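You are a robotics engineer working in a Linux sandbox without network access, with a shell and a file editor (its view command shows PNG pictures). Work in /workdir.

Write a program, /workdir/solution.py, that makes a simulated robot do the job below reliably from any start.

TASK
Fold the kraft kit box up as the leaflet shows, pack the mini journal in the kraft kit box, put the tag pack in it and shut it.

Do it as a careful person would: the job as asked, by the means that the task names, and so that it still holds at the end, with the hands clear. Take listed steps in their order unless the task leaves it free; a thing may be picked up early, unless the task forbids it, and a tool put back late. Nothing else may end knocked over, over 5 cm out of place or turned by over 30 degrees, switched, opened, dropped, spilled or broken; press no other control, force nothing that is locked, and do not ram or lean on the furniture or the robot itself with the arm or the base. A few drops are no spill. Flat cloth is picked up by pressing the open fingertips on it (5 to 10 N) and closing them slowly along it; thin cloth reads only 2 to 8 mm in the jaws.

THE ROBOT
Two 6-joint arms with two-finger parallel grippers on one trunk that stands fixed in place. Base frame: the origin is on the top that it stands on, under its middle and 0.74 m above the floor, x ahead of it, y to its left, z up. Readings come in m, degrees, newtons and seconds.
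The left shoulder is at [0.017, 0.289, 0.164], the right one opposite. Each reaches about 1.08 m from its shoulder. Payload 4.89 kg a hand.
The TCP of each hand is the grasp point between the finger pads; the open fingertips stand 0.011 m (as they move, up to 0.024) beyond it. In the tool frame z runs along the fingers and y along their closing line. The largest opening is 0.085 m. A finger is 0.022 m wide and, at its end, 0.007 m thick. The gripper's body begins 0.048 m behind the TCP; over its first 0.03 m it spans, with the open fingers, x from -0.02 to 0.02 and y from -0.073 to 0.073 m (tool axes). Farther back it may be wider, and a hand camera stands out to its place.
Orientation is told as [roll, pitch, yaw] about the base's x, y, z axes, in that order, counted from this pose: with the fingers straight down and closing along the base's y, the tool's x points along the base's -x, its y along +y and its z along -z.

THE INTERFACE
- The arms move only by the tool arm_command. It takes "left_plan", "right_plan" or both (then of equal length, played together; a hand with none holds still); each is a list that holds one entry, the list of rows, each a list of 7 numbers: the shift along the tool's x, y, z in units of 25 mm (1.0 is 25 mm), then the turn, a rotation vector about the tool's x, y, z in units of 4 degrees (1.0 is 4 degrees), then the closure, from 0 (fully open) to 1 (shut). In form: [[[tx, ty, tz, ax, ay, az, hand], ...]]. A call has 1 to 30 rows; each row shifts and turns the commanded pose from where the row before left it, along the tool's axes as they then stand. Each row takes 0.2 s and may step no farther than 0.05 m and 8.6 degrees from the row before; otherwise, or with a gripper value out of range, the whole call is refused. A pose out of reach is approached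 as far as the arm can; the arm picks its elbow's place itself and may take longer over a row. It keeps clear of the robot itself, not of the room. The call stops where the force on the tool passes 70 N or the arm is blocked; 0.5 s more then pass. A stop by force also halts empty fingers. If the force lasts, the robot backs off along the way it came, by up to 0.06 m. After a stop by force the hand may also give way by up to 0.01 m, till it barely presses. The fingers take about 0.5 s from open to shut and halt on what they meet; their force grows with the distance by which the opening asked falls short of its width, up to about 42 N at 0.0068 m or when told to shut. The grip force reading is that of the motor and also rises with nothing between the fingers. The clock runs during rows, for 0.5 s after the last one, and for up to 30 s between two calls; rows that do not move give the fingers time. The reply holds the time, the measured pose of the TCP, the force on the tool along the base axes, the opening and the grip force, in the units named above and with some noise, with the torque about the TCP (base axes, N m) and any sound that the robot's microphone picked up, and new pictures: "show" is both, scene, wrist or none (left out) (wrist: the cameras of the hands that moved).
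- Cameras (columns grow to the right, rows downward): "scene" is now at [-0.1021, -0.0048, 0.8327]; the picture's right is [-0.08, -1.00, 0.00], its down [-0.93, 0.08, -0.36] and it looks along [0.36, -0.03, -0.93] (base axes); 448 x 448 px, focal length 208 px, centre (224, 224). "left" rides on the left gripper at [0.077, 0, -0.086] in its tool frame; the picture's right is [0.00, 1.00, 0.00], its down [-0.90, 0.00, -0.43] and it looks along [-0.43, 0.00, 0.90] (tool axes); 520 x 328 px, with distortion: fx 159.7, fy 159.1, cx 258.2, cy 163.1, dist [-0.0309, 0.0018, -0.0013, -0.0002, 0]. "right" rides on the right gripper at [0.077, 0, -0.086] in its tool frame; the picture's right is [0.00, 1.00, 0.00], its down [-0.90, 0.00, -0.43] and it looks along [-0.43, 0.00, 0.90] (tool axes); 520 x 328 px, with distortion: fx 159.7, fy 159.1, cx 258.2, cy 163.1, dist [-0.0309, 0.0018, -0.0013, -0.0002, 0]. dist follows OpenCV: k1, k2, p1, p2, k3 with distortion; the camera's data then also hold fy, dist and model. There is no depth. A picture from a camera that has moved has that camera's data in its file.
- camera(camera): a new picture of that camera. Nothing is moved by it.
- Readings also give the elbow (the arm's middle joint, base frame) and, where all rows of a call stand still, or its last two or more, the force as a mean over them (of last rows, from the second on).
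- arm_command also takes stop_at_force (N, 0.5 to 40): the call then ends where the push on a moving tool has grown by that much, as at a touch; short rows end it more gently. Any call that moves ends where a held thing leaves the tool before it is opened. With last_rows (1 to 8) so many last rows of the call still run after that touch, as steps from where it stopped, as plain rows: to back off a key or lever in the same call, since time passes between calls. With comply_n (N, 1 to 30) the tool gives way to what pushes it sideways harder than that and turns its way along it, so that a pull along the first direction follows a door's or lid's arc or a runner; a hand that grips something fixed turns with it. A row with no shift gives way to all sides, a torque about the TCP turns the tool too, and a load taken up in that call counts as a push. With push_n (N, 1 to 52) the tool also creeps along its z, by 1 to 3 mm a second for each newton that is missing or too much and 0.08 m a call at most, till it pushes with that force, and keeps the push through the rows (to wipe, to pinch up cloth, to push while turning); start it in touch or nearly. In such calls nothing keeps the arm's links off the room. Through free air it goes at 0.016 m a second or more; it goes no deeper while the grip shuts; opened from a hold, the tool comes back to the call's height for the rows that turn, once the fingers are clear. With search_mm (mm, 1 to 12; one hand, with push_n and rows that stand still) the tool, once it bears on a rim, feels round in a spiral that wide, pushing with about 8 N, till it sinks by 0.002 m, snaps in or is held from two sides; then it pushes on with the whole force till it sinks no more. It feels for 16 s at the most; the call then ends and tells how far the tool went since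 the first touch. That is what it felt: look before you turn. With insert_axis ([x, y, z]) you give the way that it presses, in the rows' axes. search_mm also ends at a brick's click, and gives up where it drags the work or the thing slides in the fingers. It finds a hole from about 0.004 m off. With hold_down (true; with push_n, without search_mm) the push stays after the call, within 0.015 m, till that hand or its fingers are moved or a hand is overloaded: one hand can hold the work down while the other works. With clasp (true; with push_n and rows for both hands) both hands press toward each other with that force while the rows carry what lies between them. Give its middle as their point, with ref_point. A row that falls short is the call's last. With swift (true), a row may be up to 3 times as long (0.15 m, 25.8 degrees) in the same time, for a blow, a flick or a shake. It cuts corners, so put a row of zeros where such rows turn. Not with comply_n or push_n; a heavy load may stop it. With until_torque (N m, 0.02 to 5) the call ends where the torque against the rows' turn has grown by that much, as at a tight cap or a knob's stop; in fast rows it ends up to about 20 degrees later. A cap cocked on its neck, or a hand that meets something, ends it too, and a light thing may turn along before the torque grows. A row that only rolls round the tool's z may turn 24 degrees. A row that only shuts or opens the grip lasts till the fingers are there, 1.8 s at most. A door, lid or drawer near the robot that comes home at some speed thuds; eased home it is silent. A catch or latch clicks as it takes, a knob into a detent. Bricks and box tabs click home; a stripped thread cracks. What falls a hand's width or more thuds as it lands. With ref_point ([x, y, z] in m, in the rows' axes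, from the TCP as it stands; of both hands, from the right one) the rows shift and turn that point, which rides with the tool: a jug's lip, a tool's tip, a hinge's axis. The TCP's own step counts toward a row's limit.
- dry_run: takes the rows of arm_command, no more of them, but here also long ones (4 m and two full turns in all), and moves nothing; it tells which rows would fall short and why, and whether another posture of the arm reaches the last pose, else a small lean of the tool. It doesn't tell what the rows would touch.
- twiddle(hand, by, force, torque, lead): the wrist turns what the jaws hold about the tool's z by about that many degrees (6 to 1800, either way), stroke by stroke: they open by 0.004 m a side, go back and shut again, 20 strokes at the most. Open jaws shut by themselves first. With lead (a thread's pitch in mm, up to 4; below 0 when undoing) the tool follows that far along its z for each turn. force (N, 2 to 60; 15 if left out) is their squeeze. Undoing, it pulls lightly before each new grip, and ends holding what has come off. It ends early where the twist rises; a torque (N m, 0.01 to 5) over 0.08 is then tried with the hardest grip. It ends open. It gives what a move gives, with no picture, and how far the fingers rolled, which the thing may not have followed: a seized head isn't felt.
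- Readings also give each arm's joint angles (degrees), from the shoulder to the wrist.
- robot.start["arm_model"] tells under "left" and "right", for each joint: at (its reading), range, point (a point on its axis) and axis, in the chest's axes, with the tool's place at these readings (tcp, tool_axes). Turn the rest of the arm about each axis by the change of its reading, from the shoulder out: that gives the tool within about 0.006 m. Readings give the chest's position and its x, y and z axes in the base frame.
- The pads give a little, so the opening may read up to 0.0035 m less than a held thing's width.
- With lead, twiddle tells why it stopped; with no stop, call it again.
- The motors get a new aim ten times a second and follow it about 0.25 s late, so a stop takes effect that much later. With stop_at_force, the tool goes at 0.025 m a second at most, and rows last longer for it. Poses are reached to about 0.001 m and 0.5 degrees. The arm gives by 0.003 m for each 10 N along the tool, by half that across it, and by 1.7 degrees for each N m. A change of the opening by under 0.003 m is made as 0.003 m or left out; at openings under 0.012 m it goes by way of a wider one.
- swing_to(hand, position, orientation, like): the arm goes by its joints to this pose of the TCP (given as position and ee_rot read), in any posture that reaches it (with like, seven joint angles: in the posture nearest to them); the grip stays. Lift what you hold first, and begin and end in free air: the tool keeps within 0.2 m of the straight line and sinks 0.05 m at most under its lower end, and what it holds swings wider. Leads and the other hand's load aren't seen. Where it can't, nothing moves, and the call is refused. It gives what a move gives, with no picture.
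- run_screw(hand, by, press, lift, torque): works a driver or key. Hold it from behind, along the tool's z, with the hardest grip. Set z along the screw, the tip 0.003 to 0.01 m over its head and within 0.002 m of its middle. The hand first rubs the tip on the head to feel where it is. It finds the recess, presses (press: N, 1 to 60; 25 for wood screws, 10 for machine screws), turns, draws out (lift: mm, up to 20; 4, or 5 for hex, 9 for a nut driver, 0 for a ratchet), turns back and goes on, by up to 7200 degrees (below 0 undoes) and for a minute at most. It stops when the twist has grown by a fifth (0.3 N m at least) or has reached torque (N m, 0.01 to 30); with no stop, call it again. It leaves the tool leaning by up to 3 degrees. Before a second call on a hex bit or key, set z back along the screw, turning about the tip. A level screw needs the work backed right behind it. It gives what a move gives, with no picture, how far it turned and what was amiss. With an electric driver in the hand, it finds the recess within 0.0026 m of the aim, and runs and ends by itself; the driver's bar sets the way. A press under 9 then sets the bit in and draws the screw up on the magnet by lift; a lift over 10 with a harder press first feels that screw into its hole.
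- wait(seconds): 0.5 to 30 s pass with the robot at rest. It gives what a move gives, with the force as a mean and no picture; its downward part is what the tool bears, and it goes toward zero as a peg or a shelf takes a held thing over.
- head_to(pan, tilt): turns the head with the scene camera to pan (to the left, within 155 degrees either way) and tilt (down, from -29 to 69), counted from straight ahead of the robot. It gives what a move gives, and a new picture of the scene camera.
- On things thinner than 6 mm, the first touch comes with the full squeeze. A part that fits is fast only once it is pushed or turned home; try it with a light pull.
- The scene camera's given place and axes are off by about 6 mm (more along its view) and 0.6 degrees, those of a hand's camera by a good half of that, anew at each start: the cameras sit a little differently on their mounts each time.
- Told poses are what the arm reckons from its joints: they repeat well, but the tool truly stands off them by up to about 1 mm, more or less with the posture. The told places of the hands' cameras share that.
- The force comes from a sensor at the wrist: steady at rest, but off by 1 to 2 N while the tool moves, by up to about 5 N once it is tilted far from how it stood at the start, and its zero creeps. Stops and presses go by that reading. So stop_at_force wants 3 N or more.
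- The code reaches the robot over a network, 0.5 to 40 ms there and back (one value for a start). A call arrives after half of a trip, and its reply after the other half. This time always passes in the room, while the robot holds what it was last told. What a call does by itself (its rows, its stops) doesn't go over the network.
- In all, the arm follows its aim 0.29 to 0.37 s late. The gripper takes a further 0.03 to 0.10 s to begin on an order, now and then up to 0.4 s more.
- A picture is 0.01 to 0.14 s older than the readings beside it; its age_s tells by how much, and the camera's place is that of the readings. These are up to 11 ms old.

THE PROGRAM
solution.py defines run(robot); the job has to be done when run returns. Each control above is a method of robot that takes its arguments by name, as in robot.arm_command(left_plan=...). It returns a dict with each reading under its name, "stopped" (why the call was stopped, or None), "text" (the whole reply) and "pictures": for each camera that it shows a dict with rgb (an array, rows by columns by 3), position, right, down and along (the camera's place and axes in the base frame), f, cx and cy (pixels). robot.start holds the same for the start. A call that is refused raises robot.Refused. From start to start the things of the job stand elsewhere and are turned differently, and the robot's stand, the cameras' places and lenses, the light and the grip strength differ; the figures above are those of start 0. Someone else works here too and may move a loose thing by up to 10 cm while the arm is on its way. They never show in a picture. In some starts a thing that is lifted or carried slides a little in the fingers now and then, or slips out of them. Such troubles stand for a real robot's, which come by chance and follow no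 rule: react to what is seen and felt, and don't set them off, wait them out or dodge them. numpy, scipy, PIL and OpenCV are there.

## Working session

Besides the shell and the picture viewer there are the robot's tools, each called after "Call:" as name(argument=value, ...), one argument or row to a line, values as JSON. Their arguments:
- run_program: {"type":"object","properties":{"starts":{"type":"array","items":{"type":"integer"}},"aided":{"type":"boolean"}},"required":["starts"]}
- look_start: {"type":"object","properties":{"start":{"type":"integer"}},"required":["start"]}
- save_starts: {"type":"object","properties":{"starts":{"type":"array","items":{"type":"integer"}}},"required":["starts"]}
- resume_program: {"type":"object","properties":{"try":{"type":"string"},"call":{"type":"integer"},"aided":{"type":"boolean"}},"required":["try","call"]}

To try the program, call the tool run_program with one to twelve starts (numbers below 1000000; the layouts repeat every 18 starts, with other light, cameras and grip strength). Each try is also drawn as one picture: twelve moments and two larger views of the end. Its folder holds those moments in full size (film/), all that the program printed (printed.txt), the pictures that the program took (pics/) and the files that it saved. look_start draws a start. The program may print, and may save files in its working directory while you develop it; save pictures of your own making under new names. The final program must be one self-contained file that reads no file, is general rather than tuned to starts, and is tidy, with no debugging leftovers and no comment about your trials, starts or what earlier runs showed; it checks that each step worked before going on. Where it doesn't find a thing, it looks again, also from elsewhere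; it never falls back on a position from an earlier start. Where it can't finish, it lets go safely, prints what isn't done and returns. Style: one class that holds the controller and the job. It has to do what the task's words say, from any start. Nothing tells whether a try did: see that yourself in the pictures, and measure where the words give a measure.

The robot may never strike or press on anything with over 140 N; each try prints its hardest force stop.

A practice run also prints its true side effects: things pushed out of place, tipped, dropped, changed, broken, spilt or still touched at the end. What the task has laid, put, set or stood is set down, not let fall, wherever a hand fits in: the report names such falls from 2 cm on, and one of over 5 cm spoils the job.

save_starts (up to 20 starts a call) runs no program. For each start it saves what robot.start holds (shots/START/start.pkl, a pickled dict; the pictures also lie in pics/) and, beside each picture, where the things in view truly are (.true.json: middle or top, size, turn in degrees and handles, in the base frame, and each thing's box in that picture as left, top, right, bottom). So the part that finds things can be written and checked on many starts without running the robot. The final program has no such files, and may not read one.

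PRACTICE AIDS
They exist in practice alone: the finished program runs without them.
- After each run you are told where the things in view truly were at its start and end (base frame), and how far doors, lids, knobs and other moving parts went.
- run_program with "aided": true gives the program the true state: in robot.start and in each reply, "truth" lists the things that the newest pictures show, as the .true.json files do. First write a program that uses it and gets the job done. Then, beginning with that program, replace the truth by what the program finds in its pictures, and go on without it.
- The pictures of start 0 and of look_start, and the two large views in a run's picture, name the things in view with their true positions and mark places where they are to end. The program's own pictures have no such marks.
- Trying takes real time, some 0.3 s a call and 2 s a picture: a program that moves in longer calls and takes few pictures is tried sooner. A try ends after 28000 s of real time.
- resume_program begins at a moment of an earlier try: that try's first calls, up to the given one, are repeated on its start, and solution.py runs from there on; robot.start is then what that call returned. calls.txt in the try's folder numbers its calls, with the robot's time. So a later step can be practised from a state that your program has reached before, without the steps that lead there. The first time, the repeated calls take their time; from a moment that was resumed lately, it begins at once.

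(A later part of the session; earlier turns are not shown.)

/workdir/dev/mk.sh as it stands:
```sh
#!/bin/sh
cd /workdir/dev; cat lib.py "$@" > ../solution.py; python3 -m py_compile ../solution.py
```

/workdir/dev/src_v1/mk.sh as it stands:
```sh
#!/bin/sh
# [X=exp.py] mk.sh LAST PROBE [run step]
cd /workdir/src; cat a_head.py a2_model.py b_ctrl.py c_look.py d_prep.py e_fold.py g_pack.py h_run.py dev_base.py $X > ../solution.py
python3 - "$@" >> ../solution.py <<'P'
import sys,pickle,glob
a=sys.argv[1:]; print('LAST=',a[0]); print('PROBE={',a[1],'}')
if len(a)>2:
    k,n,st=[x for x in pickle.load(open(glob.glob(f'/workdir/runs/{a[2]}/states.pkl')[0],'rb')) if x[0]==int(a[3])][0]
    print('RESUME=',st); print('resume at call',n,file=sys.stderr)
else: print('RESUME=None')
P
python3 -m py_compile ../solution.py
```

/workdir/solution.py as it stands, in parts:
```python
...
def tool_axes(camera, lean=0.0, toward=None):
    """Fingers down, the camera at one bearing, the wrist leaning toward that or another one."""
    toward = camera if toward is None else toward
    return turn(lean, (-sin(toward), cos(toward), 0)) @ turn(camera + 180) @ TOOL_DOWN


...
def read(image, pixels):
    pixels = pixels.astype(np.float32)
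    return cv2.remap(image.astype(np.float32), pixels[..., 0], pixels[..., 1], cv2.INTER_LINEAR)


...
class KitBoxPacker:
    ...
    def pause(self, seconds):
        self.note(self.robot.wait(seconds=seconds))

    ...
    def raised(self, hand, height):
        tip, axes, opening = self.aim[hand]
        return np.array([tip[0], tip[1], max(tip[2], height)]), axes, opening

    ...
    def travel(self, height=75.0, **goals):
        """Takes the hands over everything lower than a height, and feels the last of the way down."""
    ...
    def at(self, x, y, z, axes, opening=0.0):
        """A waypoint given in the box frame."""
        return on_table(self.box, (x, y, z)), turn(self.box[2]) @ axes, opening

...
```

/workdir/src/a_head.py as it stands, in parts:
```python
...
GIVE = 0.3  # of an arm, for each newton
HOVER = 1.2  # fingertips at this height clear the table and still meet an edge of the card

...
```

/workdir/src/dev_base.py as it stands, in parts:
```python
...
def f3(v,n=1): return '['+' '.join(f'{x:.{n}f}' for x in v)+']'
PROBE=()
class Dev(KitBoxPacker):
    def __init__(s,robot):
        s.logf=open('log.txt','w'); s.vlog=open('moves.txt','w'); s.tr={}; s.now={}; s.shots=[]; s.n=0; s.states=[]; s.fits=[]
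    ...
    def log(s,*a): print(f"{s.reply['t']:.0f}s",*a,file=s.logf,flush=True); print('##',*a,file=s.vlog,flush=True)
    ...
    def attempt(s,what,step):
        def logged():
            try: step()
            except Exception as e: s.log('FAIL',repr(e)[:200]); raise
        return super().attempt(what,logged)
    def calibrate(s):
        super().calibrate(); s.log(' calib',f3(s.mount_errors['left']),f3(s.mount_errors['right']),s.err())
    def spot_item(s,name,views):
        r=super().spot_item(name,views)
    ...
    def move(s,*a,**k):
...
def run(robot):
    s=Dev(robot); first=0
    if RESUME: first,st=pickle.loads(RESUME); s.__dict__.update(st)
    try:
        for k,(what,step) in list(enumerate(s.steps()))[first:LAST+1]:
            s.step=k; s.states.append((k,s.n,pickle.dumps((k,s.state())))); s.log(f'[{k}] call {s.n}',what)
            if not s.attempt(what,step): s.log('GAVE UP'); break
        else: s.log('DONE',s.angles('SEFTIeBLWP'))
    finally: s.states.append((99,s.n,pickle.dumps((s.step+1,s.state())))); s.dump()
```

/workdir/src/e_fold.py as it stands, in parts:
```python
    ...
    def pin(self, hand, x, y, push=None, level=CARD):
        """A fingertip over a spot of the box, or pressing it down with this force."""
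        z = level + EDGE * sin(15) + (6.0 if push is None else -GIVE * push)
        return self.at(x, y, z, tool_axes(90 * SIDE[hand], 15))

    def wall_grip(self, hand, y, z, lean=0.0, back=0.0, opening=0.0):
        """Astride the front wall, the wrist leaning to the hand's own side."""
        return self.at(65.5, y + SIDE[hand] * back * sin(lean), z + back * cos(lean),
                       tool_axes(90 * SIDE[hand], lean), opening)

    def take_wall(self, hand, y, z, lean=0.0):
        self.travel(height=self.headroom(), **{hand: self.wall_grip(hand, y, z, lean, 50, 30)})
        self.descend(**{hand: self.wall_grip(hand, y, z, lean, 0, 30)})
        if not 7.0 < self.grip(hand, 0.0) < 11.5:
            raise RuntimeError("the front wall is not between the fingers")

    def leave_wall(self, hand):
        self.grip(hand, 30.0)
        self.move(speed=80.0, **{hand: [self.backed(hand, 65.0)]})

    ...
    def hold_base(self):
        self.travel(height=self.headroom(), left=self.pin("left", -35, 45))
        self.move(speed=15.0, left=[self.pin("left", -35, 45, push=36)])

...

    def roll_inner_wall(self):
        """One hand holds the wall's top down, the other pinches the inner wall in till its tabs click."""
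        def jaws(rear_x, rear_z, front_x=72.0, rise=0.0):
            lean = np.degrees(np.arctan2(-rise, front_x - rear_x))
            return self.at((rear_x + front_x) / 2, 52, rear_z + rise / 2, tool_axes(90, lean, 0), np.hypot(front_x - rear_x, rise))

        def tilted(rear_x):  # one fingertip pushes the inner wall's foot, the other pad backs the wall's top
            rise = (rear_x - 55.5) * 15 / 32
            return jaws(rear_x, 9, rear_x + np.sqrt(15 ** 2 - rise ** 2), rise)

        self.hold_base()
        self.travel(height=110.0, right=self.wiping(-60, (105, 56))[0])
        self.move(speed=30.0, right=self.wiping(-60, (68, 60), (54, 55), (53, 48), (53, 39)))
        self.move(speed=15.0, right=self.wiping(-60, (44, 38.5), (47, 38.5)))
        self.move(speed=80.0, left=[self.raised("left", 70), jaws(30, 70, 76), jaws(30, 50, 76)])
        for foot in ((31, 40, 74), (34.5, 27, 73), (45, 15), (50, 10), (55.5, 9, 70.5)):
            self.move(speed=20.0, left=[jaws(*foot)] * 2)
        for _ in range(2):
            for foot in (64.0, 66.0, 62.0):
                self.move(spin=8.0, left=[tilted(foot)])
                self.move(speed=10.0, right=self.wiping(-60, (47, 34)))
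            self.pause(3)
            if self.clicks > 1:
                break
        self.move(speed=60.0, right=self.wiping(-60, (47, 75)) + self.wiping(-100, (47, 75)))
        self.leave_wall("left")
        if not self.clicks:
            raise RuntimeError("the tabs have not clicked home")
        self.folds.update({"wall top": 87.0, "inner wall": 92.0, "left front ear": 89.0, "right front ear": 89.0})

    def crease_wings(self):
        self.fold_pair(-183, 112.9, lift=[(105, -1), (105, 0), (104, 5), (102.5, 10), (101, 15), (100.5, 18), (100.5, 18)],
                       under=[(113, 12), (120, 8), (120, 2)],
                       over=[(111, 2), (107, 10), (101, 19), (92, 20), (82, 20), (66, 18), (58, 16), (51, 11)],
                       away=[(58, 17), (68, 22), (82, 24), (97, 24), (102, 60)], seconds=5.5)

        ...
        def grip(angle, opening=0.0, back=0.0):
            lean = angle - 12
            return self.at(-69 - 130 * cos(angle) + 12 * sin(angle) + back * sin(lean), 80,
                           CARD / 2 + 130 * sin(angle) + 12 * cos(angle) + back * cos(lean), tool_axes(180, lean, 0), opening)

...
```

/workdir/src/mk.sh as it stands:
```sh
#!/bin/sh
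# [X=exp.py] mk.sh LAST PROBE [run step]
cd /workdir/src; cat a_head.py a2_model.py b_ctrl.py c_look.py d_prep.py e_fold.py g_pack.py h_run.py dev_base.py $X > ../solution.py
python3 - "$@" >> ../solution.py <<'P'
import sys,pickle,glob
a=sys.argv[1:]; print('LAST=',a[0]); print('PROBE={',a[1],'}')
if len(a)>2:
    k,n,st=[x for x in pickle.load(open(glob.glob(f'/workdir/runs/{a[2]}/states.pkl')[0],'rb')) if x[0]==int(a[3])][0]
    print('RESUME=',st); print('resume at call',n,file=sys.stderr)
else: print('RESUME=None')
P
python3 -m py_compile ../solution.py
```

```bash
cd /workdir && cat runs/048_start2/moves.txt | sed -n 5,26p | cut -c1-180
```

```text
roll_inner_wall.travel 262s |lF[-7 -1 32] |R [115.7 -60.3 55.5]
roll_inner_wall 265s |lF[-6 -1 31] |R [62.2 -60.2 43.3] e[-1.8 -0.2 4.3] F[-3 -2 13] -> F73 T78 I29 tab[34.2 42.5] err[-1.2 -0.0 -0.2]
roll_inner_wall 267s |lF[-6 -1 31] |R [57.8 -60.0 41.9] e[-0.2 -0.0 3.4] F[1 -0 8] -> F78 T88 I18 tab[29.8 38.0] err[-1.2 -0.0 -0.2]
roll_inner_wall 270s |L [52.9 52.1 49.8] w46.4 |rF[1 -1 8] -> F78 T89 I18 tab[30.0 38.1] err[-1.2 -0.0 -0.2]
roll_inner_wall 272s |L [53.1 51.9 41.1] e[0.6 -0.1 1.1] F[0 0 4] w43.7 |rF[2 -0 8] -> F78 T89 I18 tab[30.2 38.2] err[-1.2 -0.0 -0.2]
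roll_inner_wall 274s |L [60.4 52.1 38.5] e[6.7 0.1 11.5] F[11 -1 28] w40.8 |rF[-2 -2 10] -> F79 T92 I17 tab[29.8 35.0] err[-1.2 -0.0 -0.2]
roll_inner_wall 276s |L [65.8 52.1 28.5] e[7.3 0.1 13.5] F[14 -0 35] w34.0 |rF[-7 0 5] -> F91 T98 I56 tab[43.8 3.2] err[-0.7 2.8 -3.5]
roll_inner_wall 278s |L [60.1 52.4 13.8] e[-0.9 0.4 3.8] F[-5 3 15] w30.7 |rF[0 -2 6] -> F90 T97 I44 tab[36.9 7.7] err[-8.6 -1.6 1.4]
roll_inner_wall 279s |L [62.5 52.4 14.0] e[-0.5 0.4 5.0] F[-7 3 20] w30.7 -> F90 T97 I47 tab[38.6 6.5] err[-8.6 -1.6 1.4]
roll_inner_wall 282s |L [71.0 52.9 12.4] e[-0.2 0.9 1.4] F[-0 2 2] w30.7 -> F80 T82 I36 tab[30.5 29.2] err[-26.4 -0.8 2.6]
roll_inner_wall 284s |R [57.5 -60.5 34.8] F[1 -2 1] -> F81 T82 I37 tab[30.5 28.4] err[-26.4 -0.8 2.6]
roll_inner_wall 285s |L [72.9 52.8 12.4] e[-0.2 0.8 0.9] w30.7 -> F80 T82 I37 tab[30.6 28.8] err[-27.2 -1.4 2.6]
roll_inner_wall 286s |R [57.4 -60.7 34.7] -> F80 T82 I37 tab[30.6 28.7] err[-27.2 -1.4 2.6]
roll_inner_wall 287s |L [69.2 52.5 11.3] w30.7 -> F80 T82 I37 tab[30.8 29.3] err[-27.8 -0.6 2.6]
roll_inner_wall 288s |R [57.7 -60.7 34.9] e[-0.3 -0.7 0.9] F[1 -2 1] -> F80 T82 I37 tab[30.8 29.3] err[-27.8 -0.6 2.6]
roll_inner_wall 293s |L [71.5 52.6 12.2] e[0.2 0.6 1.2] w30.7 -> F80 T82 I37 tab[30.8 29.5] err[-28.6 -1.2 2.6]
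roll_inner_wall 294s |R [57.3 -60.9 34.8] e[-0.7 -0.9 0.8] F[-1 -2 1] -> F80 T82 I37 tab[30.8 29.4] err[-28.6 -1.2 2.6]
roll_inner_wall 295s |L [72.9 52.1 12.8] e[-0.2 0.1 1.3] w30.7 -> F80 T82 I36 tab[30.8 29.6] err[-28.6 -1.2 2.6]
roll_inner_wall 296s |R [57.4 -60.9 34.9] e[-0.6 -0.9 0.9] F[-1 -3 1] -> F80 T82 I36 tab[30.8 29.6] err[-28.6 -1.2 2.6]
roll_inner_wall 297s |L [68.9 52.6 11.4] w30.7 -> F80 T81 I37 tab[30.9 29.7] err[-28.6 -1.2 3.0]
roll_inner_wall 298s |R [57.7 -60.7 34.9] e[-0.3 -0.7 0.9] F[1 -2 1] -> F80 T81 I37 tab[30.9 29.7] err[-28.6 -1.2 3.0]
roll_inner_wall 304s |R [57.4 -100.0 74.8] -> F79 T81 I37 tab[31.2 30.5] err[-29.4 -1.7 3.0]
```

```bash
cd /workdir/src && python3 - <<'P'
s=open('e_fold.py').read()
old=s[s.index("    def roll_inner_wall"):s.index("    def crease_wings")]
new='''    def roll_inner_wall(self):
        """Pinches the inner wall down over the ears, and presses its tabs into their slots."""
        def jaws(rear_x, rear_z, front_x=72.0, rise=0.0):
            lean = np.degrees(np.arctan2(-rise, front_x - rear_x))
            return self.at((rear_x + front_x) / 2, -30, rear_z + rise / 2, tool_axes(-90, lean, 0), np.hypot(front_x - rear_x, rise))

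        def tilted(rear_x):  # one fingertip pushes the inner wall's foot, the other pad backs the wall's top
            rise = (rear_x - 55.5) * 15 / 32
            return jaws(rear_x, 9, rear_x + np.sqrt(15 ** 2 - rise ** 2), rise)

        self.hold_base()
        self.travel(height=110.0, right=jaws(112, 60, 167))
        for tips in ((60, 64, 115), (42, 60, 97), (34, 48, 89), (32, 36, 82), (33, 28, 74), (38, 18), (43, 10.5), (50, 12), (55.5, 11, 70.5)):
            self.move(speed=25.0, right=[jaws(*tips)] * 2)
        self.move(speed=80.0, left=[self.raised("left", 65)] + [self.pin("left", 64, 70, level=z) for z in (56, 44)])
        self.move(speed=10.0, left=[self.pin("left", 64, 70, push=6, level=44)])
        for _ in range(2):
            for foot in (64.0, 66.0, 62.0):
                self.move(spin=8.0, right=[tilted(foot)])
                self.move(speed=10.0, left=[self.pin("left", 64, 70, push=34, level=42)])
            self.pause(3)
            if self.clicks > 1:
                break
        self.move(speed=60.0, left=[self.raised("left", 75), self.pin("left", -35, 90, level=75)])
        self.leave_wall("right")
        if not self.clicks:
            raise RuntimeError("the tabs have not clicked home")
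        self.folds.update({"wall top": 85.0, "inner wall": 94.0, "left front ear": 89.0, "right front ear": 89.0})

'''
s=s.replace(old,new)
open('e_fold.py','w').write(s)
s=open('dev_base.py').read()
s=s.replace("            except Exception as e: s.log('FAIL',repr(e)[:200]); raise\n","            except Exception as e:\n                s.log('FAIL',repr(e)[:200])\n                if ONCE: raise SystemError\n                raise\n").replace("PROBE=()\n","PROBE=()\nONCE=False\n").replace("    finally: s.states.append((99","    except SystemError: pass\n    finally: s.states.append((99")
open('dev_base.py','w').write(s)
P
sh mk.sh 6 "'roll_inner_wall':'FTI','shut':'BLPW'" 046_start2 6; echo "ONCE=True" >> ../solution.py
```

```text
resume at call 22
```

Call:
resume_program(
  try="046_start2",
  call=122,
  aided=true,
)

```text
start 2: the program ran to its end; ended at 315 s after 88 calls; force stops 0; side effects: none; picture: runs/049_start2/film.png
truly, at the start (base frame, m): kraft kit box middle [0.195, 0.011, 0.002], turned 102.0 degrees; mini journal middle [0.194, -0.279, 0.009], turned 28.0 degrees; kraft kit box inside top [0.194, 0.011, 0.003], turned 102.0 degrees; tag pack middle [0.209, 0.187, 0.008], turned -54.0 degrees; kraft kit box inner wall middle [0.326, 0.04, 0.002], turned to 0.0 degrees (shut 90.0, open 0.0); kraft kit box wall top middle [0.305, 0.035, 0.002], turned to -0.0 degrees (shut 90.0, open 0.0); kraft kit box front wall middle [0.282, 0.03, 0.002], turned to -0.0 degrees (shut 90.0, open 0.0); kraft kit box right front ear middle [0.261, 0.134, 0.002], turned to 0.0 degrees (shut 90.0, open 0.0)
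truly, at the end (base frame, m): kraft kit box middle [0.181, 0.046, 0.002], turned 53.0 degrees; mini journal middle [0.301, -0.272, 0.009], turned 14.0 degrees; kraft kit box inside top [0.18, 0.047, 0.003], turned 53.0 degrees; tag pack middle [0.306, 0.276, 0.008], turned -27.0 degrees; kraft kit box right side middle [0.234, 0.116, 0.021], turned to 85.7 degrees (shut 90.0, open 0.0); kraft kit box left front ear middle [0.201, -0.053, 0.024], turned to 67.3 degrees (shut 90.0, open 0.0); kraft kit box left side middle [0.128, -0.026, 0.021], turned to 81.7 degrees (shut 90.0, open 0.0); kraft kit box right front ear middle [0.274, 0.056, 0.023], turned to 83.5 degrees (shut 90.0, open 0.0); kraft kit box inner wall middle [0.268, -0.02, 0.036], turned to 2.0 degrees (shut 90.0, open 0.0); kraft kit box right back ear middle [0.166, 0.171, 0.021], turned to -9.3 degrees (shut 90.0, open 0.0); kraft kit box left back ear middle [0.057, 0.027, 0.021], turned to -0.4 degrees (shut 90.0, open 0.0); kraft kit box wall top middle [0.267, -0.019, 0.014], turned to 72.3 degrees (shut 90.0, open 0.0); kraft kit box front wall middle [0.252, -0.008, 0.006], turned to 12.7 degrees (shut 90.0, open 0.0); kraft kit box back wall middle [0.11, 0.099, 0.002], turned to -0.0 degrees (shut 90.0, open 0.0); kraft kit box right lid wing middle [0.099, 0.228, 0.002], turned to 0.1 degrees (shut 90.0, open 0.0); kraft kit box left lid wing middle [-0.016, 0.073, 0.002], turned to 0.1 degrees (shut 90.0, open 0.0)
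truly, parts that move: kraft kit box inner wall turns from 90 (shut) to 0 (open) degrees: 0 at the start, -17.7 to 17.7 on the way, 2 at the end; kraft kit box wall top turns from 90 (shut) to 0 (open) degrees: -0 at the start, -0 to 133.3 on the way, 72.3 at the end; kraft kit box front wall turns from 90 (shut) to 0 (open) degrees: -0 at the start, -0.4 to 66.3 on the way, 12.7 at the end; kraft kit box right front ear turns from 90 (shut) to 0 (open) degrees: 0 at the start, 0 to 89.7 on the way, 83.5 at the end; kraft kit box right side turns from 90 (shut) to 0 (open) degrees: 85.8 at the start, 84.6 to 91.5 on the way, 85.7 at the end; kraft kit box left side turns from 90 (shut) to 0 (open) degrees: 82.3 at the start, 81.6 to 91.5 on the way, 81.7 at the end; kraft kit box left front ear turns from 90 (shut) to 0 (open) degrees: 83.6 at the start, 67 to 95 on the way, 67.3 at the end; kraft kit box right back ear turns from 90 (shut) to 0 (open) degrees: -9.3 at the start, -9.3 to -9.3 on the way, -9.3 at the end
```

```bash
cd /workdir && cat runs/049_start2/moves.txt | sed -n 5,32p | cut -c1-160
```

```text
roll_inner_wall.travel 260s |lF[-8 -1 32] |R [139.7 -30.6 60.6] w54.8
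roll_inner_wall 263s |lF[-7 -0 32] |R [87.2 -30.2 64.5] w54.8 -> F66 T62 I15 tab[47.8 66.7] err[-1.2 -0.0 -0.2]
roll_inner_wall 265s |lF[-7 -1 32] |R [69.7 -30.5 59.9] w54.8 -> F52 T57 I15 tab[68.0 72.3] err[-1.2 -0.0 -0.2]
roll_inner_wall 266s |lF[-6 -1 32] |R [61.4 -30.8 48.6] w54.8 -> F52 T57 I15 tab[68.0 72.3] err[-1.2 -0.0 -0.2]
roll_inner_wall 268s |lF[-6 -1 31] |R [57.8 -30.0 38.9] e[0.8 -0.0 2.9] F[3 -1 6] w50.8 -> F49 T89 I18 tab[52.7 52.3] err[-1.2 -0.0 -0.2]
roll_inner_wall 269s |lF[-6 -1 31] |R [57.0 -29.9 37.3] e[3.5 0.1 9.3] F[8 -5 24] w42.8 -> F54 T101 I13 tab[46.1 44.5] err[-1.2 -0.0 -0.2]
roll_inner_wall 270s |lF[-7 -0 31] |R [60.9 -29.7 35.6] e[5.9 0.3 17.6] F[13 -10 44] w37.2 -> F51 T110 I2 tab[47.9 45.6] err[-1.2 -0.0 -0.2]
roll_inner_wall 272s |lF[-7 0 31] |R [65.6 -29.5 32.7] e[8.1 0.5 22.2] F[20 -13 55] w34.0 -> F46 T126 I-15 tab[52.1 46.4] err[-1.2 -0.0 -0.2]
roll_inner_wall 273s |lF[-6 1 31] |R [69.8 -29.4 32.2] e[8.8 0.6 20.2] F[21 -12 50] w28.3 -> F44 T128 I-17 tab[53.4 46.2] err[-0.6 -0.8 -0.2]
roll_inner_wall 274s |lF[-6 1 31] |R [73.6 -29.7 28.9] e[10.6 0.3 17.9] F[30 -12 44] w27.6 -> F36 T133 I-18 tab[58.1 44.9] err[-0.6 -0.8 -0.2]
roll_inner_wall 277s |L [63.0 70.9 52.6] e[-1.0 0.9 -0.2] |rF[5 -1 11] -> F-0 T127 I2 tab[78.9 38.9] err[23.0 -1.2 -0.2]
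roll_inner_wall 278s |L [63.4 71.3 44.7] e[-0.6 1.3 -0.3] |rF[4 -1 11] -> F-0 T126 I2 tab[79.0 38.9] err[23.0 -1.2 -0.2]
roll_inner_wall 282s |lF[-0 2 5] |R [71.0 -30.2 11.8] F[2 -0 -0] w15.1 -> F0 T100 I3 tab[97.7 47.9] err[35.8 -1.9 0.6]
roll_inner_wall 284s |L [65.0 70.4 45.9] e[1.0 0.4 11.2] F[-4 2 31] -> F-0 T98 I4 tab[98.8 47.8] err[35.8 -1.9 0.9]
roll_inner_wall 285s |lF[-5 0 32] |R [73.1 -29.7 11.8] w15.1 -> F-0 T98 I5 tab[98.1 47.6] err[35.8 -1.9 0.9]
roll_inner_wall 286s |L [64.3 70.4 45.7] e[0.3 0.4 11.1] F[-5 0 32] -> F-0 T98 I5 tab[98.1 47.6] err[35.8 -1.9 0.9]
roll_inner_wall 288s |lF[-5 0 32] |R [69.5 -30.5 11.1] w15.1 -> F-0 T98 I5 tab[97.9 47.5] err[35.8 -1.9 0.9]
roll_inner_wall 288s |L [64.3 70.4 45.7] e[0.3 0.4 11.1] F[-5 0 32] -> F-0 T98 I5 tab[97.9 47.5] err[35.8 -1.9 0.9]
roll_inner_wall 293s |lF[-5 1 32] |R [71.3 -29.8 11.7] w15.1 -> F-0 T98 I6 tab[97.5 47.4] err[35.0 -2.5 1.4]
roll_inner_wall 294s |L [64.3 70.4 45.5] e[0.3 0.4 10.9] F[-5 0 32] -> F-0 T98 I6 tab[97.5 47.4] err[35.0 -2.5 1.4]
roll_inner_wall 295s |lF[-5 0 32] |R [73.3 -29.8 11.9] F[2 -0 0] w15.1 -> F-0 T98 I6 tab[97.4 47.4] err[35.0 -2.5 1.4]
roll_inner_wall 296s |L [64.3 70.5 45.4] e[0.3 0.5 10.8] F[-5 0 32] -> F-0 T98 I6 tab[97.3 47.4] err[35.0 -2.5 1.4]
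roll_inner_wall 298s |lF[-6 0 32] |R [69.3 -30.5 11.0] w15.1 -> F-0 T98 I6 tab[97.2 47.3] err[35.0 -2.5 1.4]
roll_inner_wall 299s |L [64.3 70.5 45.4] e[0.3 0.5 10.8] F[-6 0 32] -> F-0 T98 I6 tab[97.1 47.3] err[35.0 -2.5 1.4]
roll_inner_wall 305s |L [-35.5 88.7 83.0] e[-0.5 -1.3 -0.8] -> F13 T79 I2 tab[104.2 57.3] err[36.6 -1.3 1.4]
leave_wall.grip 307s |R [69.2 -30.4 11.0] w30.0
leave_wall 309s |R [55.7 -30.1 74.7] w30.0
let_go 310s |L [-35.4 88.6 82.9] |R [56.5 -29.7 75.1] w43.9
```

```bash
cd /workdir/src && python3 - <<'P'
s=open('e_fold.py').read()
s=s.replace("right=jaws(112, 60, 167))","right=jaws(112, 56, 167))").replace("((60, 64, 115), (42, 60, 97), (34, 48, 89), (32, 36, 82), (33, 28, 74),","((64, 56, 119), (48, 52, 103), (41, 47, 96), (33, 41, 88), (32, 35, 82), (33, 28, 74),")
open('e_fold.py','w').write(s)
P
sh mk.sh 6 "'roll_inner_wall':'FTI','shut':'BLPW'" 046_start2 6; echo "ONCE=True" >> ../solution.py
```

```text
resume at call 22
```

Call:
resume_program(
  try="046_start2",
  call=122,
  aided=true,
)

```text
start 2: the program ran to its end; ended at 319 s after 92 calls; force stops 0; side effects: none; picture: runs/050_start2/film.png
truly, at the start (base frame, m): kraft kit box middle [0.195, 0.011, 0.002], turned 102.0 degrees; mini journal middle [0.194, -0.279, 0.009], turned 28.0 degrees; kraft kit box inside top [0.194, 0.011, 0.003], turned 102.0 degrees; tag pack middle [0.209, 0.187, 0.008], turned -54.0 degrees; kraft kit box inner wall middle [0.326, 0.04, 0.002], turned to 0.0 degrees (shut 90.0, open 0.0); kraft kit box wall top middle [0.305, 0.035, 0.002], turned to -0.0 degrees (shut 90.0, open 0.0); kraft kit box front wall middle [0.282, 0.03, 0.002], turned to -0.0 degrees (shut 90.0, open 0.0); kraft kit box right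 front ear middle [0.261, 0.134, 0.002], turned to 0.0 degrees (shut 90.0, open 0.0)
truly, at the end (base frame, m): kraft kit box middle [0.214, 0.02, 0.002], turned 54.0 degrees; mini journal middle [0.301, -0.272, 0.009], turned 14.0 degrees; kraft kit box inside top [0.212, 0.021, 0.003], turned 54.0 degrees; tag pack middle [0.306, 0.276, 0.008], turned -27.0 degrees; kraft kit box left side middle [0.161, -0.052, 0.021], turned to 82.5 degrees (shut 90.0, open 0.0); kraft kit box right side middle [0.265, 0.091, 0.021], turned to 85.8 degrees (shut 90.0, open 0.0); kraft kit box left front ear middle [0.231, -0.073, 0.024], turned to 83.8 degrees (shut 90.0, open 0.0); kraft kit box left back ear middle [0.09, -0.001, 0.021], turned to -0.4 degrees (shut 90.0, open 0.0); kraft kit box right front ear middle [0.306, 0.032, 0.023], turned to 83.8 degrees (shut 90.0, open 0.0); kraft kit box right back ear middle [0.196, 0.146, 0.021], turned to -9.3 degrees (shut 90.0, open 0.0); kraft kit box inner wall middle [0.272, -0.022, 0.043], turned to 57.0 degrees (shut 90.0, open 0.0); kraft kit box front wall middle [0.279, -0.027, 0.017], turned to 52.5 degrees (shut 90.0, open 0.0); kraft kit box back wall middle [0.142, 0.072, 0.002], turned to 0.2 degrees (shut 90.0, open 0.0); kraft kit box left lid wing middle [0.015, 0.044, 0.002], turned to 0.1 degrees (shut 90.0, open 0.0); kraft kit box right lid wing middle [0.128, 0.2, 0.002], turned to 0.1 degrees (shut 90.0, open 0.0); kraft kit box lid middle [0.074, 0.121, 0.002], turned to -0.2 degrees (shut 90.0, open 0.0)
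truly, parts that move: kraft kit box inner wall turns from 90 (shut) to 0 (open) degrees: 0 at the start, 0 to 98.8 on the way, 57 at the end; kraft kit box wall top turns from 90 (shut) to 0 (open) degrees: -0 at the start, -0 to 97.7 on the way, 57.1 at the end; kraft kit box front wall turns from 90 (shut) to 0 (open) degrees: -0 at the start, -0 to 91 on the way, 52.5 at the end; kraft kit box right front ear turns from 90 (shut) to 0 (open) degrees: 0 at the start, 0 to 98.4 on the way, 83.8 at the end; kraft kit box right side turns from 90 (shut) to 0 (open) degrees: 85.8 at the start, 84.5 to 90.5 on the way, 85.8 at the end; kraft kit box left side turns from 90 (shut) to 0 (open) degrees: 82.3 at the start, 81.5 to 90.5 on the way, 82.5 at the end; kraft kit box left front ear turns from 90 (shut) to 0 (open) degrees: 83.6 at the start, 83.6 to 105.3 on the way, 83.8 at the end; kraft kit box right back ear turns from 90 (shut) to 0 (open) degrees: -9.3 at the start, -9.3 to -9.3 on the way, -9.3 at the end
```

```bash
cd /workdir && cat runs/050_start2/moves.txt | sed -n 6,30p | cut -c17-150
```

```text
263s |lF[-7 -1 32] |R [91.1 -30.4 56.2] w54.8 -> F71 T64 I15 tab[41.7 63.6] err[-1.2 -0.0 -0.2]
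265s |lF[-6 -1 31] |R [75.0 -30.2 52.8] w54.8 -> F78 T70 I17 tab[32.2 54.2] err[-1.2 -0.0 -0.2]
266s |lF[-6 -1 31] |R [68.0 -30.5 47.6] F[2 -1 2] w54.8 -> F84 T70 I20 tab[26.3 47.6] err[-1.2 -0.0 -0.2]
267s |lF[-6 -1 31] |R [60.5 -30.3 41.8] F[1 0 2] w55.2 -> F89 T72 I21 tab[22.4 41.1] err[-1.2 -0.0 -0.2]
268s |lF[-6 -1 31] |R [56.5 -30.2 36.4] e[-0.5 -0.2 1.4] F[0 -0 4] w51.2 -> F91 T74 I26 tab[21.9 34.8] err[-1.2 -0.0 -0.2]
270s |lF[-6 -1 31] |R [53.3 -30.5 28.7] w41.3 -> F88 T89 I25 tab[25.7 26.2] err[-1.2 -0.0 -0.2]
271s |lF[-6 -1 31] |R [55.0 -29.8 20.1] e[0.0 0.2 2.1] F[1 -1 4] w33.6 -> F91 T97 I31 tab[30.1 14.1] err[-1.2 -0.0 -0.2]
274s |lF[-3 1 33] |R [57.2 -30.2 11.8] e[-0.3 -0.2 1.3] F[1 -0 4] w29.5 -> F90 T98 I45 tab[37.6 7.2] err[-2.0 -0.6 -0.2]
276s |lF[-5 -0 34] |R [61.2 -30.0 12.6] w22.3 -> F89 T97 I57 tab[44.5 3.8] err[-1.2 -0.0 0.1]
277s |lF[-5 -0 34] |R [62.3 -30.0 12.7] e[-0.7 -0.0 1.7] F[2 -3 4] w19.9 -> F89 T92 I67 tab[47.5 3.2] err[-1.2 -0.0 0.1]
280s |L [63.6 70.7 51.5] e[-0.4 0.7 -1.3] |rF[0 -2 7] -> F89 T91 I68 tab[47.8 3.1] err[-0.6 -0.8 -0.2]
282s |L [64.1 70.7 44.5] |rF[1 -1 5] -> F89 T91 I69 tab[47.8 3.1] err[-0.6 -0.8 -0.2]
285s |lF[2 -0 5] |R [68.9 -29.5 15.3] e[-2.4 0.5 4.3] F[0 -3 12] w21.1 -> F91 T74 I93 tab[53.2 2.8] err[-3.4 -0.4 -0.7]
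287s |L [64.7 71.1 45.3] e[0.7 1.1 10.7] F[-5 -1 34] |rF[-0 -3 12] -> F91 T74 I93 tab[53.2 2.8] err[-3.4 -0.4 -0.7]
288s |lF[-5 -1 33] |R [69.3 -29.1 16.1] e[-3.7 0.9 4.7] F[-3 1 11] w22.3 -> F91 T74 I93 tab[53.2 2.8] err[-3.4 -0.4 -0.7]
289s |L [64.8 71.1 45.3] e[0.8 1.1 10.7] F[-5 -1 34] |rF[-3 1 12] -> F91 T74 I93 tab[53.2 2.8] err[-3.4 -0.4 -0.7]
291s |lF[-6 -0 30] |R [69.7 -29.2 15.3] e[0.3 0.8 4.7] F[3 -3 12] w20.8 -> F88 T79 I89 tab[53.4 2.9] err[-3.4 -0.4 -0.7]
291s |L [64.3 71.0 43.9] e[0.3 1.0 9.3] F[-6 -0 30] |rF[3 -3 12] -> F88 T79 I89 tab[53.4 2.9] err[-3.4 -0.4 -0.7]
296s |lF[-7 -0 31] |R [69.6 -29.4 15.8] e[-1.6 0.6 4.8] F[1 -2 12] w21.6 -> F89 T77 I90 tab[53.4 2.9] err[-3.4 -0.4 -0.7]
297s |L [63.9 71.0 43.9] e[-0.1 1.0 9.3] F[-7 -0 30] |rF[1 -1 12] -> F89 T77 I90 tab[53.4 2.9] err[-3.4 -0.4 -0.7]
298s |lF[-9 -0 31] |R [70.2 -29.4 16.4] e[-2.9 0.6 5.0] F[-2 -3 13] w22.3 -> F90 T76 I92 tab[53.4 2.9] err[-3.4 -0.4 -0.7]
299s |L [63.6 70.9 44.0] e[-0.4 0.9 9.4] F[-9 -0 31] |rF[-2 -3 13] -> F90 T76 I92 tab[53.4 2.9] err[-3.4 -0.4 -0.7]
301s |lF[-6 -1 30] |R [69.7 -29.4 15.2] e[0.3 0.6 4.7] F[4 -3 14] w20.4 -> F88 T78 I90 tab[53.9 2.9] err[-3.4 -0.4 -0.7]
302s |L [64.2 71.1 44.1] e[0.2 1.1 9.5] F[-6 -1 30] |rF[3 -3 14] -> F88 T78 I90 tab[53.9 2.9] err[-3.4 -0.4 -0.7]
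309s |L [-35.0 90.0 81.9] e[-0.0 -0.0 -2.0] |rF[2 -0 11] -> F91 T71 I99 tab[55.4 2.8] err[-3.4 -0.4 -0.7]
```

```bash
cd /workdir/src && python3 - <<'P'
s=open('e_fold.py').read()
s=s.replace("(43, 10.5), (50, 12), (55.5, 11, 70.5)):","(43, 11), (48, 15), (53, 20), (57, 24, 71), (61, 27, 70.5), (64, 29, 70)):")
open('e_fold.py','w').write(s)
P
sh mk.sh 6 "'roll_inner_wall':'FTI','shut':'BLPW'" 046_start2 6; echo "ONCE=True" >> ../solution.py
```

```text
resume at call 22
```

Call:
resume_program(
  try="046_start2",
  call=122,
  aided=true,
)

```text
start 2: the program ran to its end; ended at 325 s after 102 calls; force stops 0; side effects: none; picture: runs/051_start2/film.png
truly, at the start (base frame, m): kraft kit box middle [0.195, 0.011, 0.002], turned 102.0 degrees; mini journal middle [0.194, -0.279, 0.009], turned 28.0 degrees; kraft kit box inside top [0.194, 0.011, 0.003], turned 102.0 degrees; tag pack middle [0.209, 0.187, 0.008], turned -54.0 degrees; kraft kit box inner wall middle [0.326, 0.04, 0.002], turned to 0.0 degrees (shut 90.0, open 0.0); kraft kit box wall top middle [0.305, 0.035, 0.002], turned to -0.0 degrees (shut 90.0, open 0.0); kraft kit box front wall middle [0.282, 0.03, 0.002], turned to -0.0 degrees (shut 90.0, open 0.0); kraft kit box right front ear middle [0.261, 0.134, 0.002], turned to 0.0 degrees (shut 90.0, open 0.0)
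truly, at the end (base frame, m): kraft kit box middle [0.215, 0.021, 0.002], turned 53.0 degrees; mini journal middle [0.301, -0.272, 0.009], turned 14.0 degrees; kraft kit box inside top [0.213, 0.022, 0.003], turned 53.0 degrees; tag pack middle [0.306, 0.276, 0.008], turned -27.0 degrees; kraft kit box right side middle [0.268, 0.091, 0.021], turned to 85.9 degrees (shut 90.0, open 0.0); kraft kit box left side middle [0.162, -0.05, 0.021], turned to 85.3 degrees (shut 90.0, open 0.0); kraft kit box left front ear middle [0.231, -0.071, 0.023], turned to 83.4 degrees (shut 90.0, open 0.0); kraft kit box right back ear middle [0.199, 0.147, 0.021], turned to -9.3 degrees (shut 90.0, open 0.0); kraft kit box right front ear middle [0.308, 0.031, 0.023], turned to 83.8 degrees (shut 90.0, open 0.0); kraft kit box left back ear middle [0.091, 0.003, 0.021], turned to -0.4 degrees (shut 90.0, open 0.0); kraft kit box inner wall middle [0.272, -0.022, 0.042], turned to 61.8 degrees (shut 90.0, open 0.0); kraft kit box front wall middle [0.28, -0.028, 0.017], turned to 53.0 degrees (shut 90.0, open 0.0); kraft kit box back wall middle [0.144, 0.074, 0.002], turned to -0.0 degrees (shut 90.0, open 0.0); kraft kit box right lid wing middle [0.133, 0.203, 0.002], turned to 0.2 degrees (shut 90.0, open 0.0); kraft kit box left lid wing middle [0.017, 0.048, 0.002], turned to 0.1 degrees (shut 90.0, open 0.0); kraft kit box lid middle [0.077, 0.124, 0.002], turned to -0.0 degrees (shut 90.0, open 0.0)
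truly, parts that move: kraft kit box inner wall turns from 90 (shut) to 0 (open) degrees: 0 at the start, 0 to 107 on the way, 61.8 at the end; kraft kit box wall top turns from 90 (shut) to 0 (open) degrees: -0 at the start, -0 to 97.8 on the way, 55.8 at the end; kraft kit box front wall turns from 90 (shut) to 0 (open) degrees: -0 at the start, -0 to 91 on the way, 53 at the end; kraft kit box right front ear turns from 90 (shut) to 0 (open) degrees: 0 at the start, 0 to 98.3 on the way, 83.8 at the end; kraft kit box right side turns from 90 (shut) to 0 (open) degrees: 85.8 at the start, 84.5 to 90.5 on the way, 85.9 at the end; kraft kit box left side turns from 90 (shut) to 0 (open) degrees: 82.3 at the start, 81.5 to 90.4 on the way, 85.3 at the end; kraft kit box left front ear turns from 90 (shut) to 0 (open) degrees: 83.6 at the start, 83.4 to 105.2 on the way, 83.4 at the end; kraft kit box right back ear turns from 90 (shut) to 0 (open) degrees: -9.3 at the start, -9.3 to -9.3 on the way, -9.3 at the end
```

```bash
cd /workdir && cat runs/051_start2/moves.txt | sed -n 13,30p | cut -c17-170
```

```text
275s |lF[-2 1 34] |R [57.4 -29.5 11.9] F[-0 1 3] w29.3 -> F90 T98 I46 tab[37.9 7.0] err[-2.0 -0.6 -0.2]
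278s |lF[-2 1 33] |R [59.7 -30.2 14.8] w25.2 -> F88 T97 I52 tab[41.1 6.2] err[-1.2 -0.0 0.6]
279s |lF[-3 1 32] |R [62.0 -30.3 18.9] e[-0.5 -0.3 -1.1] F[-0 -2 -4] w19.6 -> F89 T97 I57 tab[44.3 4.0] err[-1.2 -0.0 0.6]
280s |lF[-4 0 36] |R [63.3 -29.4 21.4] e[-0.7 0.6 -2.6] F[-1 1 -9] w18.0 -> F88 T96 I61 tab[46.3 3.2] err[-1.2 -0.0 0.1]
281s |lF[-3 0 37] |R [64.5 -29.3 24.7] e[-1.3 0.7 -2.3] F[-3 4 -11] w15.6 -> F88 T86 I77 tab[50.0 3.1] err[-2.0 -0.6 -0.1]
282s |lF[-2 0 37] |R [65.5 -29.0 25.7] e[-1.5 1.0 -3.3] F[-4 3 -10] w14.4 -> F88 T79 I87 tab[52.7 3.0] err[-2.6 0.2 -0.2]
286s |L [63.0 70.5 52.4] e[-1.0 0.5 -0.4] -> F89 T72 I102 tab[57.7 2.7] err[-3.1 1.0 0.1]
287s |L [64.2 70.8 46.4] e[0.2 0.8 1.4] F[1 1 4] -> F89 T72 I102 tab[57.7 2.7] err[-2.3 1.6 0.3]
290s |R [71.3 -29.3 15.6] e[0.1 0.7 4.6] F[3 -5 16] w19.2 -> F91 T70 I101 tab[56.3 2.7] err[-4.8 -0.1 0.6]
292s |L [62.8 70.3 39.6] e[-1.2 0.3 5.0] F[-8 2 17] |rF[5 -4 14] -> F90 T71 I100 tab[56.3 2.8] err[-5.8 -2.1 1.4]
294s |lF[-9 2 18] |R [72.3 -29.0 15.4] e[-0.8 1.0 3.9] F[3 -0 12] w20.8 -> F91 T70 I101 tab[56.4 2.7] err[-5.8 -2.1 1.4]
295s |L [62.6 70.3 39.6] e[-1.4 0.3 5.0] F[-9 2 18] |rF[3 -0 12] -> F91 T70 I101 tab[56.4 2.7] err[-5.8 -2.1 1.4]
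296s |lF[-6 2 17] |R [71.7 -28.5 14.4] e[2.4 1.5 3.9] F[9 -1 11] w17.3 -> F90 T71 I104 tab[59.2 2.6] err[-5.2 -2.9 2.2]
297s |L [63.4 70.3 39.7] e[-0.6 0.3 5.1] F[-7 1 17] |rF[9 -1 11] -> F90 T71 I104 tab[59.2 2.6] err[-5.2 -2.9 2.2]
302s |lF[-6 -1 18] |R [72.2 -28.6 14.3] e[0.9 1.4 3.3] F[5 0 10] w18.7 -> F90 T71 I105 tab[59.1 2.6] err[-5.2 -2.9 2.2]
303s |L [63.4 70.3 39.7] e[-0.6 0.3 5.1] F[-6 -1 18] |rF[5 0 11] -> F90 T71 I105 tab[59.1 2.6] err[-5.2 -2.9 2.2]
304s |lF[-8 -1 19] |R [72.2 -28.8 14.3] e[-0.9 1.2 2.9] F[3 1 8] w19.6 -> F91 T69 I106 tab[59.1 2.6] err[-5.2 -2.9 2.2]
305s |L [62.8 70.3 39.7] e[-1.2 0.3 5.1] F[-8 -1 19] |rF[3 1 8] -> F91 T69 I106 tab[59.1 2.6] err[-5.2 -2.9 2.2]
```

```bash
cd /workdir/src && python3 - <<'P'
s=open('e_fold.py').read(); o=open('../dev/e_fold_v2.py').read()
s=s.replace(s[s.index("    def roll_inner_wall"):s.index("    def crease_wings")],o[o.index("    def roll_inner_wall"):o.index("    def crease_wings")])
s=s.replace("def wall_grip(self, hand, y, z, lean=0.0, back=0.0, opening=0.0):","def wall_grip(self, hand, y, z, lean=0.0, back=0.0, opening=WALL_GRIP):")
s=s.replace("if not 7.0 < self.grip(hand, 0.0) < 11.5:","if not WALL_GRIP + 0.8 < self.grip(hand, WALL_GRIP) < 13.0:")
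open('e_fold.py','w').write(s)
s=open('a_head.py').read()
s=s.replace("HOVER = 1.2 ","WALL_GRIP = 7.5  # an opening that holds the double front wall without crushing it\nHOVER = 1.2 ")
open('a_head.py','w').write(s)
P
sh mk.sh 10 "'take_wall.grip':'FTI','slide_box':'FTI','leave_wall':'FTI'" 046_start2 7; echo "ONCE=True" >> ../solution.py
```

```text
resume at call 82
```

Call:
resume_program(
  try="046_start2",
  call=182,
  aided=true,
)

```text
start 2: the program ran to its end; ended at 399 s after 49 calls; force stops 0; side effects: none; picture: runs/052_start2/film.png
truly, at the start (base frame, m): kraft kit box middle [0.195, 0.011, 0.002], turned 102.0 degrees; mini journal middle [0.194, -0.279, 0.009], turned 28.0 degrees; kraft kit box inside top [0.194, 0.011, 0.003], turned 102.0 degrees; tag pack middle [0.209, 0.187, 0.008], turned -54.0 degrees; kraft kit box inner wall middle [0.326, 0.04, 0.002], turned to 0.0 degrees (shut 90.0, open 0.0); kraft kit box wall top middle [0.305, 0.035, 0.002], turned to -0.0 degrees (shut 90.0, open 0.0); kraft kit box front wall middle [0.282, 0.03, 0.002], turned to -0.0 degrees (shut 90.0, open 0.0); kraft kit box right front ear middle [0.261, 0.134, 0.002], turned to 0.0 degrees (shut 90.0, open 0.0)
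truly, at the end (base frame, m): kraft kit box middle [0.333, -0.044, 0.002], turned 51.0 degrees; mini journal middle [0.301, -0.272, 0.009], turned 14.0 degrees; kraft kit box inside top [0.332, -0.043, 0.003], turned 51.0 degrees; tag pack middle [0.306, 0.276, 0.008], turned -27.0 degrees; kraft kit box right side middle [0.388, 0.023, 0.021], turned to 88.5 degrees (shut 90.0, open 0.0); kraft kit box right back ear middle [0.323, 0.048, 0.021], turned to 88.7 degrees (shut 90.0, open 0.0); kraft kit box left side middle [0.278, -0.112, 0.021], turned to 88.4 degrees (shut 90.0, open 0.0); kraft kit box wall top middle [0.384, -0.086, 0.041], turned to 80.1 degrees (shut 90.0, open 0.0); kraft kit box inner wall middle [0.381, -0.084, 0.023], turned to 98.7 degrees (shut 90.0, open 0.0); kraft kit box left back ear middle [0.24, -0.052, 0.021], turned to 86.3 degrees (shut 90.0, open 0.0); kraft kit box front wall middle [0.387, -0.088, 0.021], turned to 89.3 degrees (shut 90.0, open 0.0); kraft kit box back wall middle [0.264, 0.012, 0.002], turned to -0.0 degrees (shut 90.0, open 0.0); kraft kit box right lid wing middle [0.252, 0.133, 0.015], turned to 73.9 degrees (shut 90.0, open 0.0); kraft kit box lid middle [0.2, 0.065, 0.002], turned to 0.0 degrees (shut 90.0, open 0.0); kraft kit box left lid wing middle [0.139, -0.006, 0.011], turned to 42.2 degrees (shut 90.0, open 0.0); kraft kit box lid flap middle [0.139, 0.115, 0.002], turned to 0.2 degrees (shut 90.0, open 0.0)
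truly, parts that move: kraft kit box inner wall turns from 90 (shut) to 0 (open) degrees: 0 at the start, 0 to 130.7 on the way, 98.7 at the end; kraft kit box wall top turns from 90 (shut) to 0 (open) degrees: -0 at the start, -0 to 81.9 on the way, 80.1 at the end; kraft kit box front wall turns from 90 (shut) to 0 (open) degrees: -0 at the start, -0 to 89.9 on the way, 89.3 at the end; kraft kit box right front ear turns from 90 (shut) to 0 (open) degrees: 0 at the start, 0 to 90 on the way, 89.5 at the end; kraft kit box right side turns from 90 (shut) to 0 (open) degrees: 85.8 at the start, 84 to 89.2 on the way, 88.5 at the end; kraft kit box left side turns from 90 (shut) to 0 (open) degrees: 82.3 at the start, 81.4 to 89.2 on the way, 88.4 at the end; kraft kit box left front ear turns from 90 (shut) to 0 (open) degrees: 83.6 at the start, 83.6 to 90.2 on the way, 89.5 at the end; kraft kit box right back ear turns from 90 (shut) to 0 (open) degrees: -9.3 at the start, -9.3 to 153.5 on the way, 88.7 at the end
```

```bash
cd /workdir && grep -e "->" -e "##" runs/052_start2/moves.txt | cut -c1-170
```

```text
## [7] call 0 fold the right back ear in
take_wall.grip 311s |R [64.9 -0.3 17.4] w9.6 -> F90 T82 I99 tab[62.5 1.1] err[0.8 0.2 -0.2]
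slide_box 315s |R [65.2 0.6 18.1] w9.6 -> F90 T82 I99 tab[62.5 1.1] err[0.5 -0.8 -0.1]
leave_wall 318s |R [64.7 0.3 83.0] w30.0 -> F89 T80 I99 tab[61.3 1.4] err[0.5 -0.8 -0.1]
##  look 0.68 moved [-0 2 -0] err[-0.9 0.6 -0.2] S+88 S-88 E+90 E-90 F89 T80 I99 e+-9
##  look 0.68 e-86 S-89 moved [0 -0 -0] err[-0.4 0.4 -0.3] e-86
## [8] call 27 fold the left back ear in
##  look 0.70 e+92 S+90 moved [1 0 0] err[-0.9 0.3 -0.2] e+89
## [9] call 38 fold the wings of the lid in
##  look 0.61 W+78 W-37 moved [23 26 -7] err[-1.0 1.1 -0.0] W+74 W-42
## FAIL RuntimeError('the left wing stays at 78 degrees')
```

```bash
cd /workdir && for r in 052_start2 046_start2; do awk '/\[9\] call/{f=1} /\[10\] call/{f=0} f' runs/$r/moves.txt | head -9 | cut -c1-190; done;  awk '/\[1\] call/{f=1} /\[2\] call/{f=0} f' runs/044_start0/moves.txt | head -7 | cut -c1-190
```

```text
## [9] call 38 fold the wings of the lid in
fold_pair.travel 374s |L [-183.6 134.4 54.9] e[-0.6 1.5 -0.1] |R [-183.3 -131.4 55.0] e[-0.3 1.5 0.0]
fold_pair.descend 376s |L [-182.8 132.9 5.9] |R [-182.9 -132.1 5.4]
fold_pair 381s |L [-182.9 116.7 19.7] e[0.1 5.2 1.7] F[-3 17 8] |R [-183.2 -119.3 17.3] e[-0.2 -7.8 -0.7] F[1 -23 7]
fold_pair 382s |L [-182.6 131.0 1.6] |R [-182.7 -131.0 1.5]
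fold_pair 387s |L [-183.0 61.6 10.5] |R [-182.6 -62.2 10.1]
fold_pair 396s |L [-182.9 113.4 59.6] |R [-182.8 -113.0 59.2]
look_at_box.travel 398s |L [-0.3 105.7 169.9] |R [-0.1 -105.3 170.3]
##  look 0.61 W+78 W-37 moved [23 26 -7] err[-1.0 1.1 -0.0] W+74 W-42
## [9] call 114 fold the wings of the lid in
fold_pair.travel 374s |L [-183.1 132.7 54.9] |R [-183.2 -133.6 54.4]
fold_pair.descend 377s |L [-183.5 132.8 5.0] |R [-182.5 -132.5 4.8]
fold_pair 381s |L [-182.0 116.5 19.9] e[1.0 5.0 1.9] F[-2 19 9] |R [-182.9 -118.6 18.5] e[0.1 -7.1 0.5] F[1 -22 8]
fold_pair 383s |L [-182.3 130.4 1.6] |R [-182.9 -130.4 2.3]
fold_pair 387s |L [-182.4 61.6 11.3] F[-1 0 3] |R [-183.1 -61.5 11.4] F[-1 -1 2]
fold_pair 396s |L [-182.5 112.7 59.9] |R [-183.4 -112.6 59.7]
look_at_box.travel 398s |L [0.8 104.5 169.0] e[0.8 -0.5 -1.0] |R [-0.1 -104.6 169.9]
##  look 0.72 W+95 W-94 moved [-0 0 -0] err[-0.9 0.4 -0.4] W+97 W-96
## [1] call 59 fold the sides up
fold_pair.travel 124s |L [0.2 145.3 53.8] e[0.2 -0.2 -1.2] |R [-0.1 -145.0 54.8]
fold_pair.descend 127s |L [0.3 145.4 4.5] |R [-0.1 -144.7 4.7]
fold_pair 132s |L [1.1 128.0 24.5] e[1.1 5.0 2.5] F[1 16 6] |R [-0.6 -129.9 22.5] e[-0.6 -6.9 0.5] F[1 -21 9]
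fold_pair 133s |L [0.8 143.1 1.8] |R [0.1 -143.2 2.1]
fold_pair 138s |L [1.0 76.4 22.7] e[1.0 3.4 5.7] F[-4 12 16] |R [0.0 -74.9 19.2] e[0.0 -1.9 2.2] F[2 -8 8]
fold_pair 147s |L [-0.1 116.4 60.6] |R [-0.1 -116.2 60.1]
```

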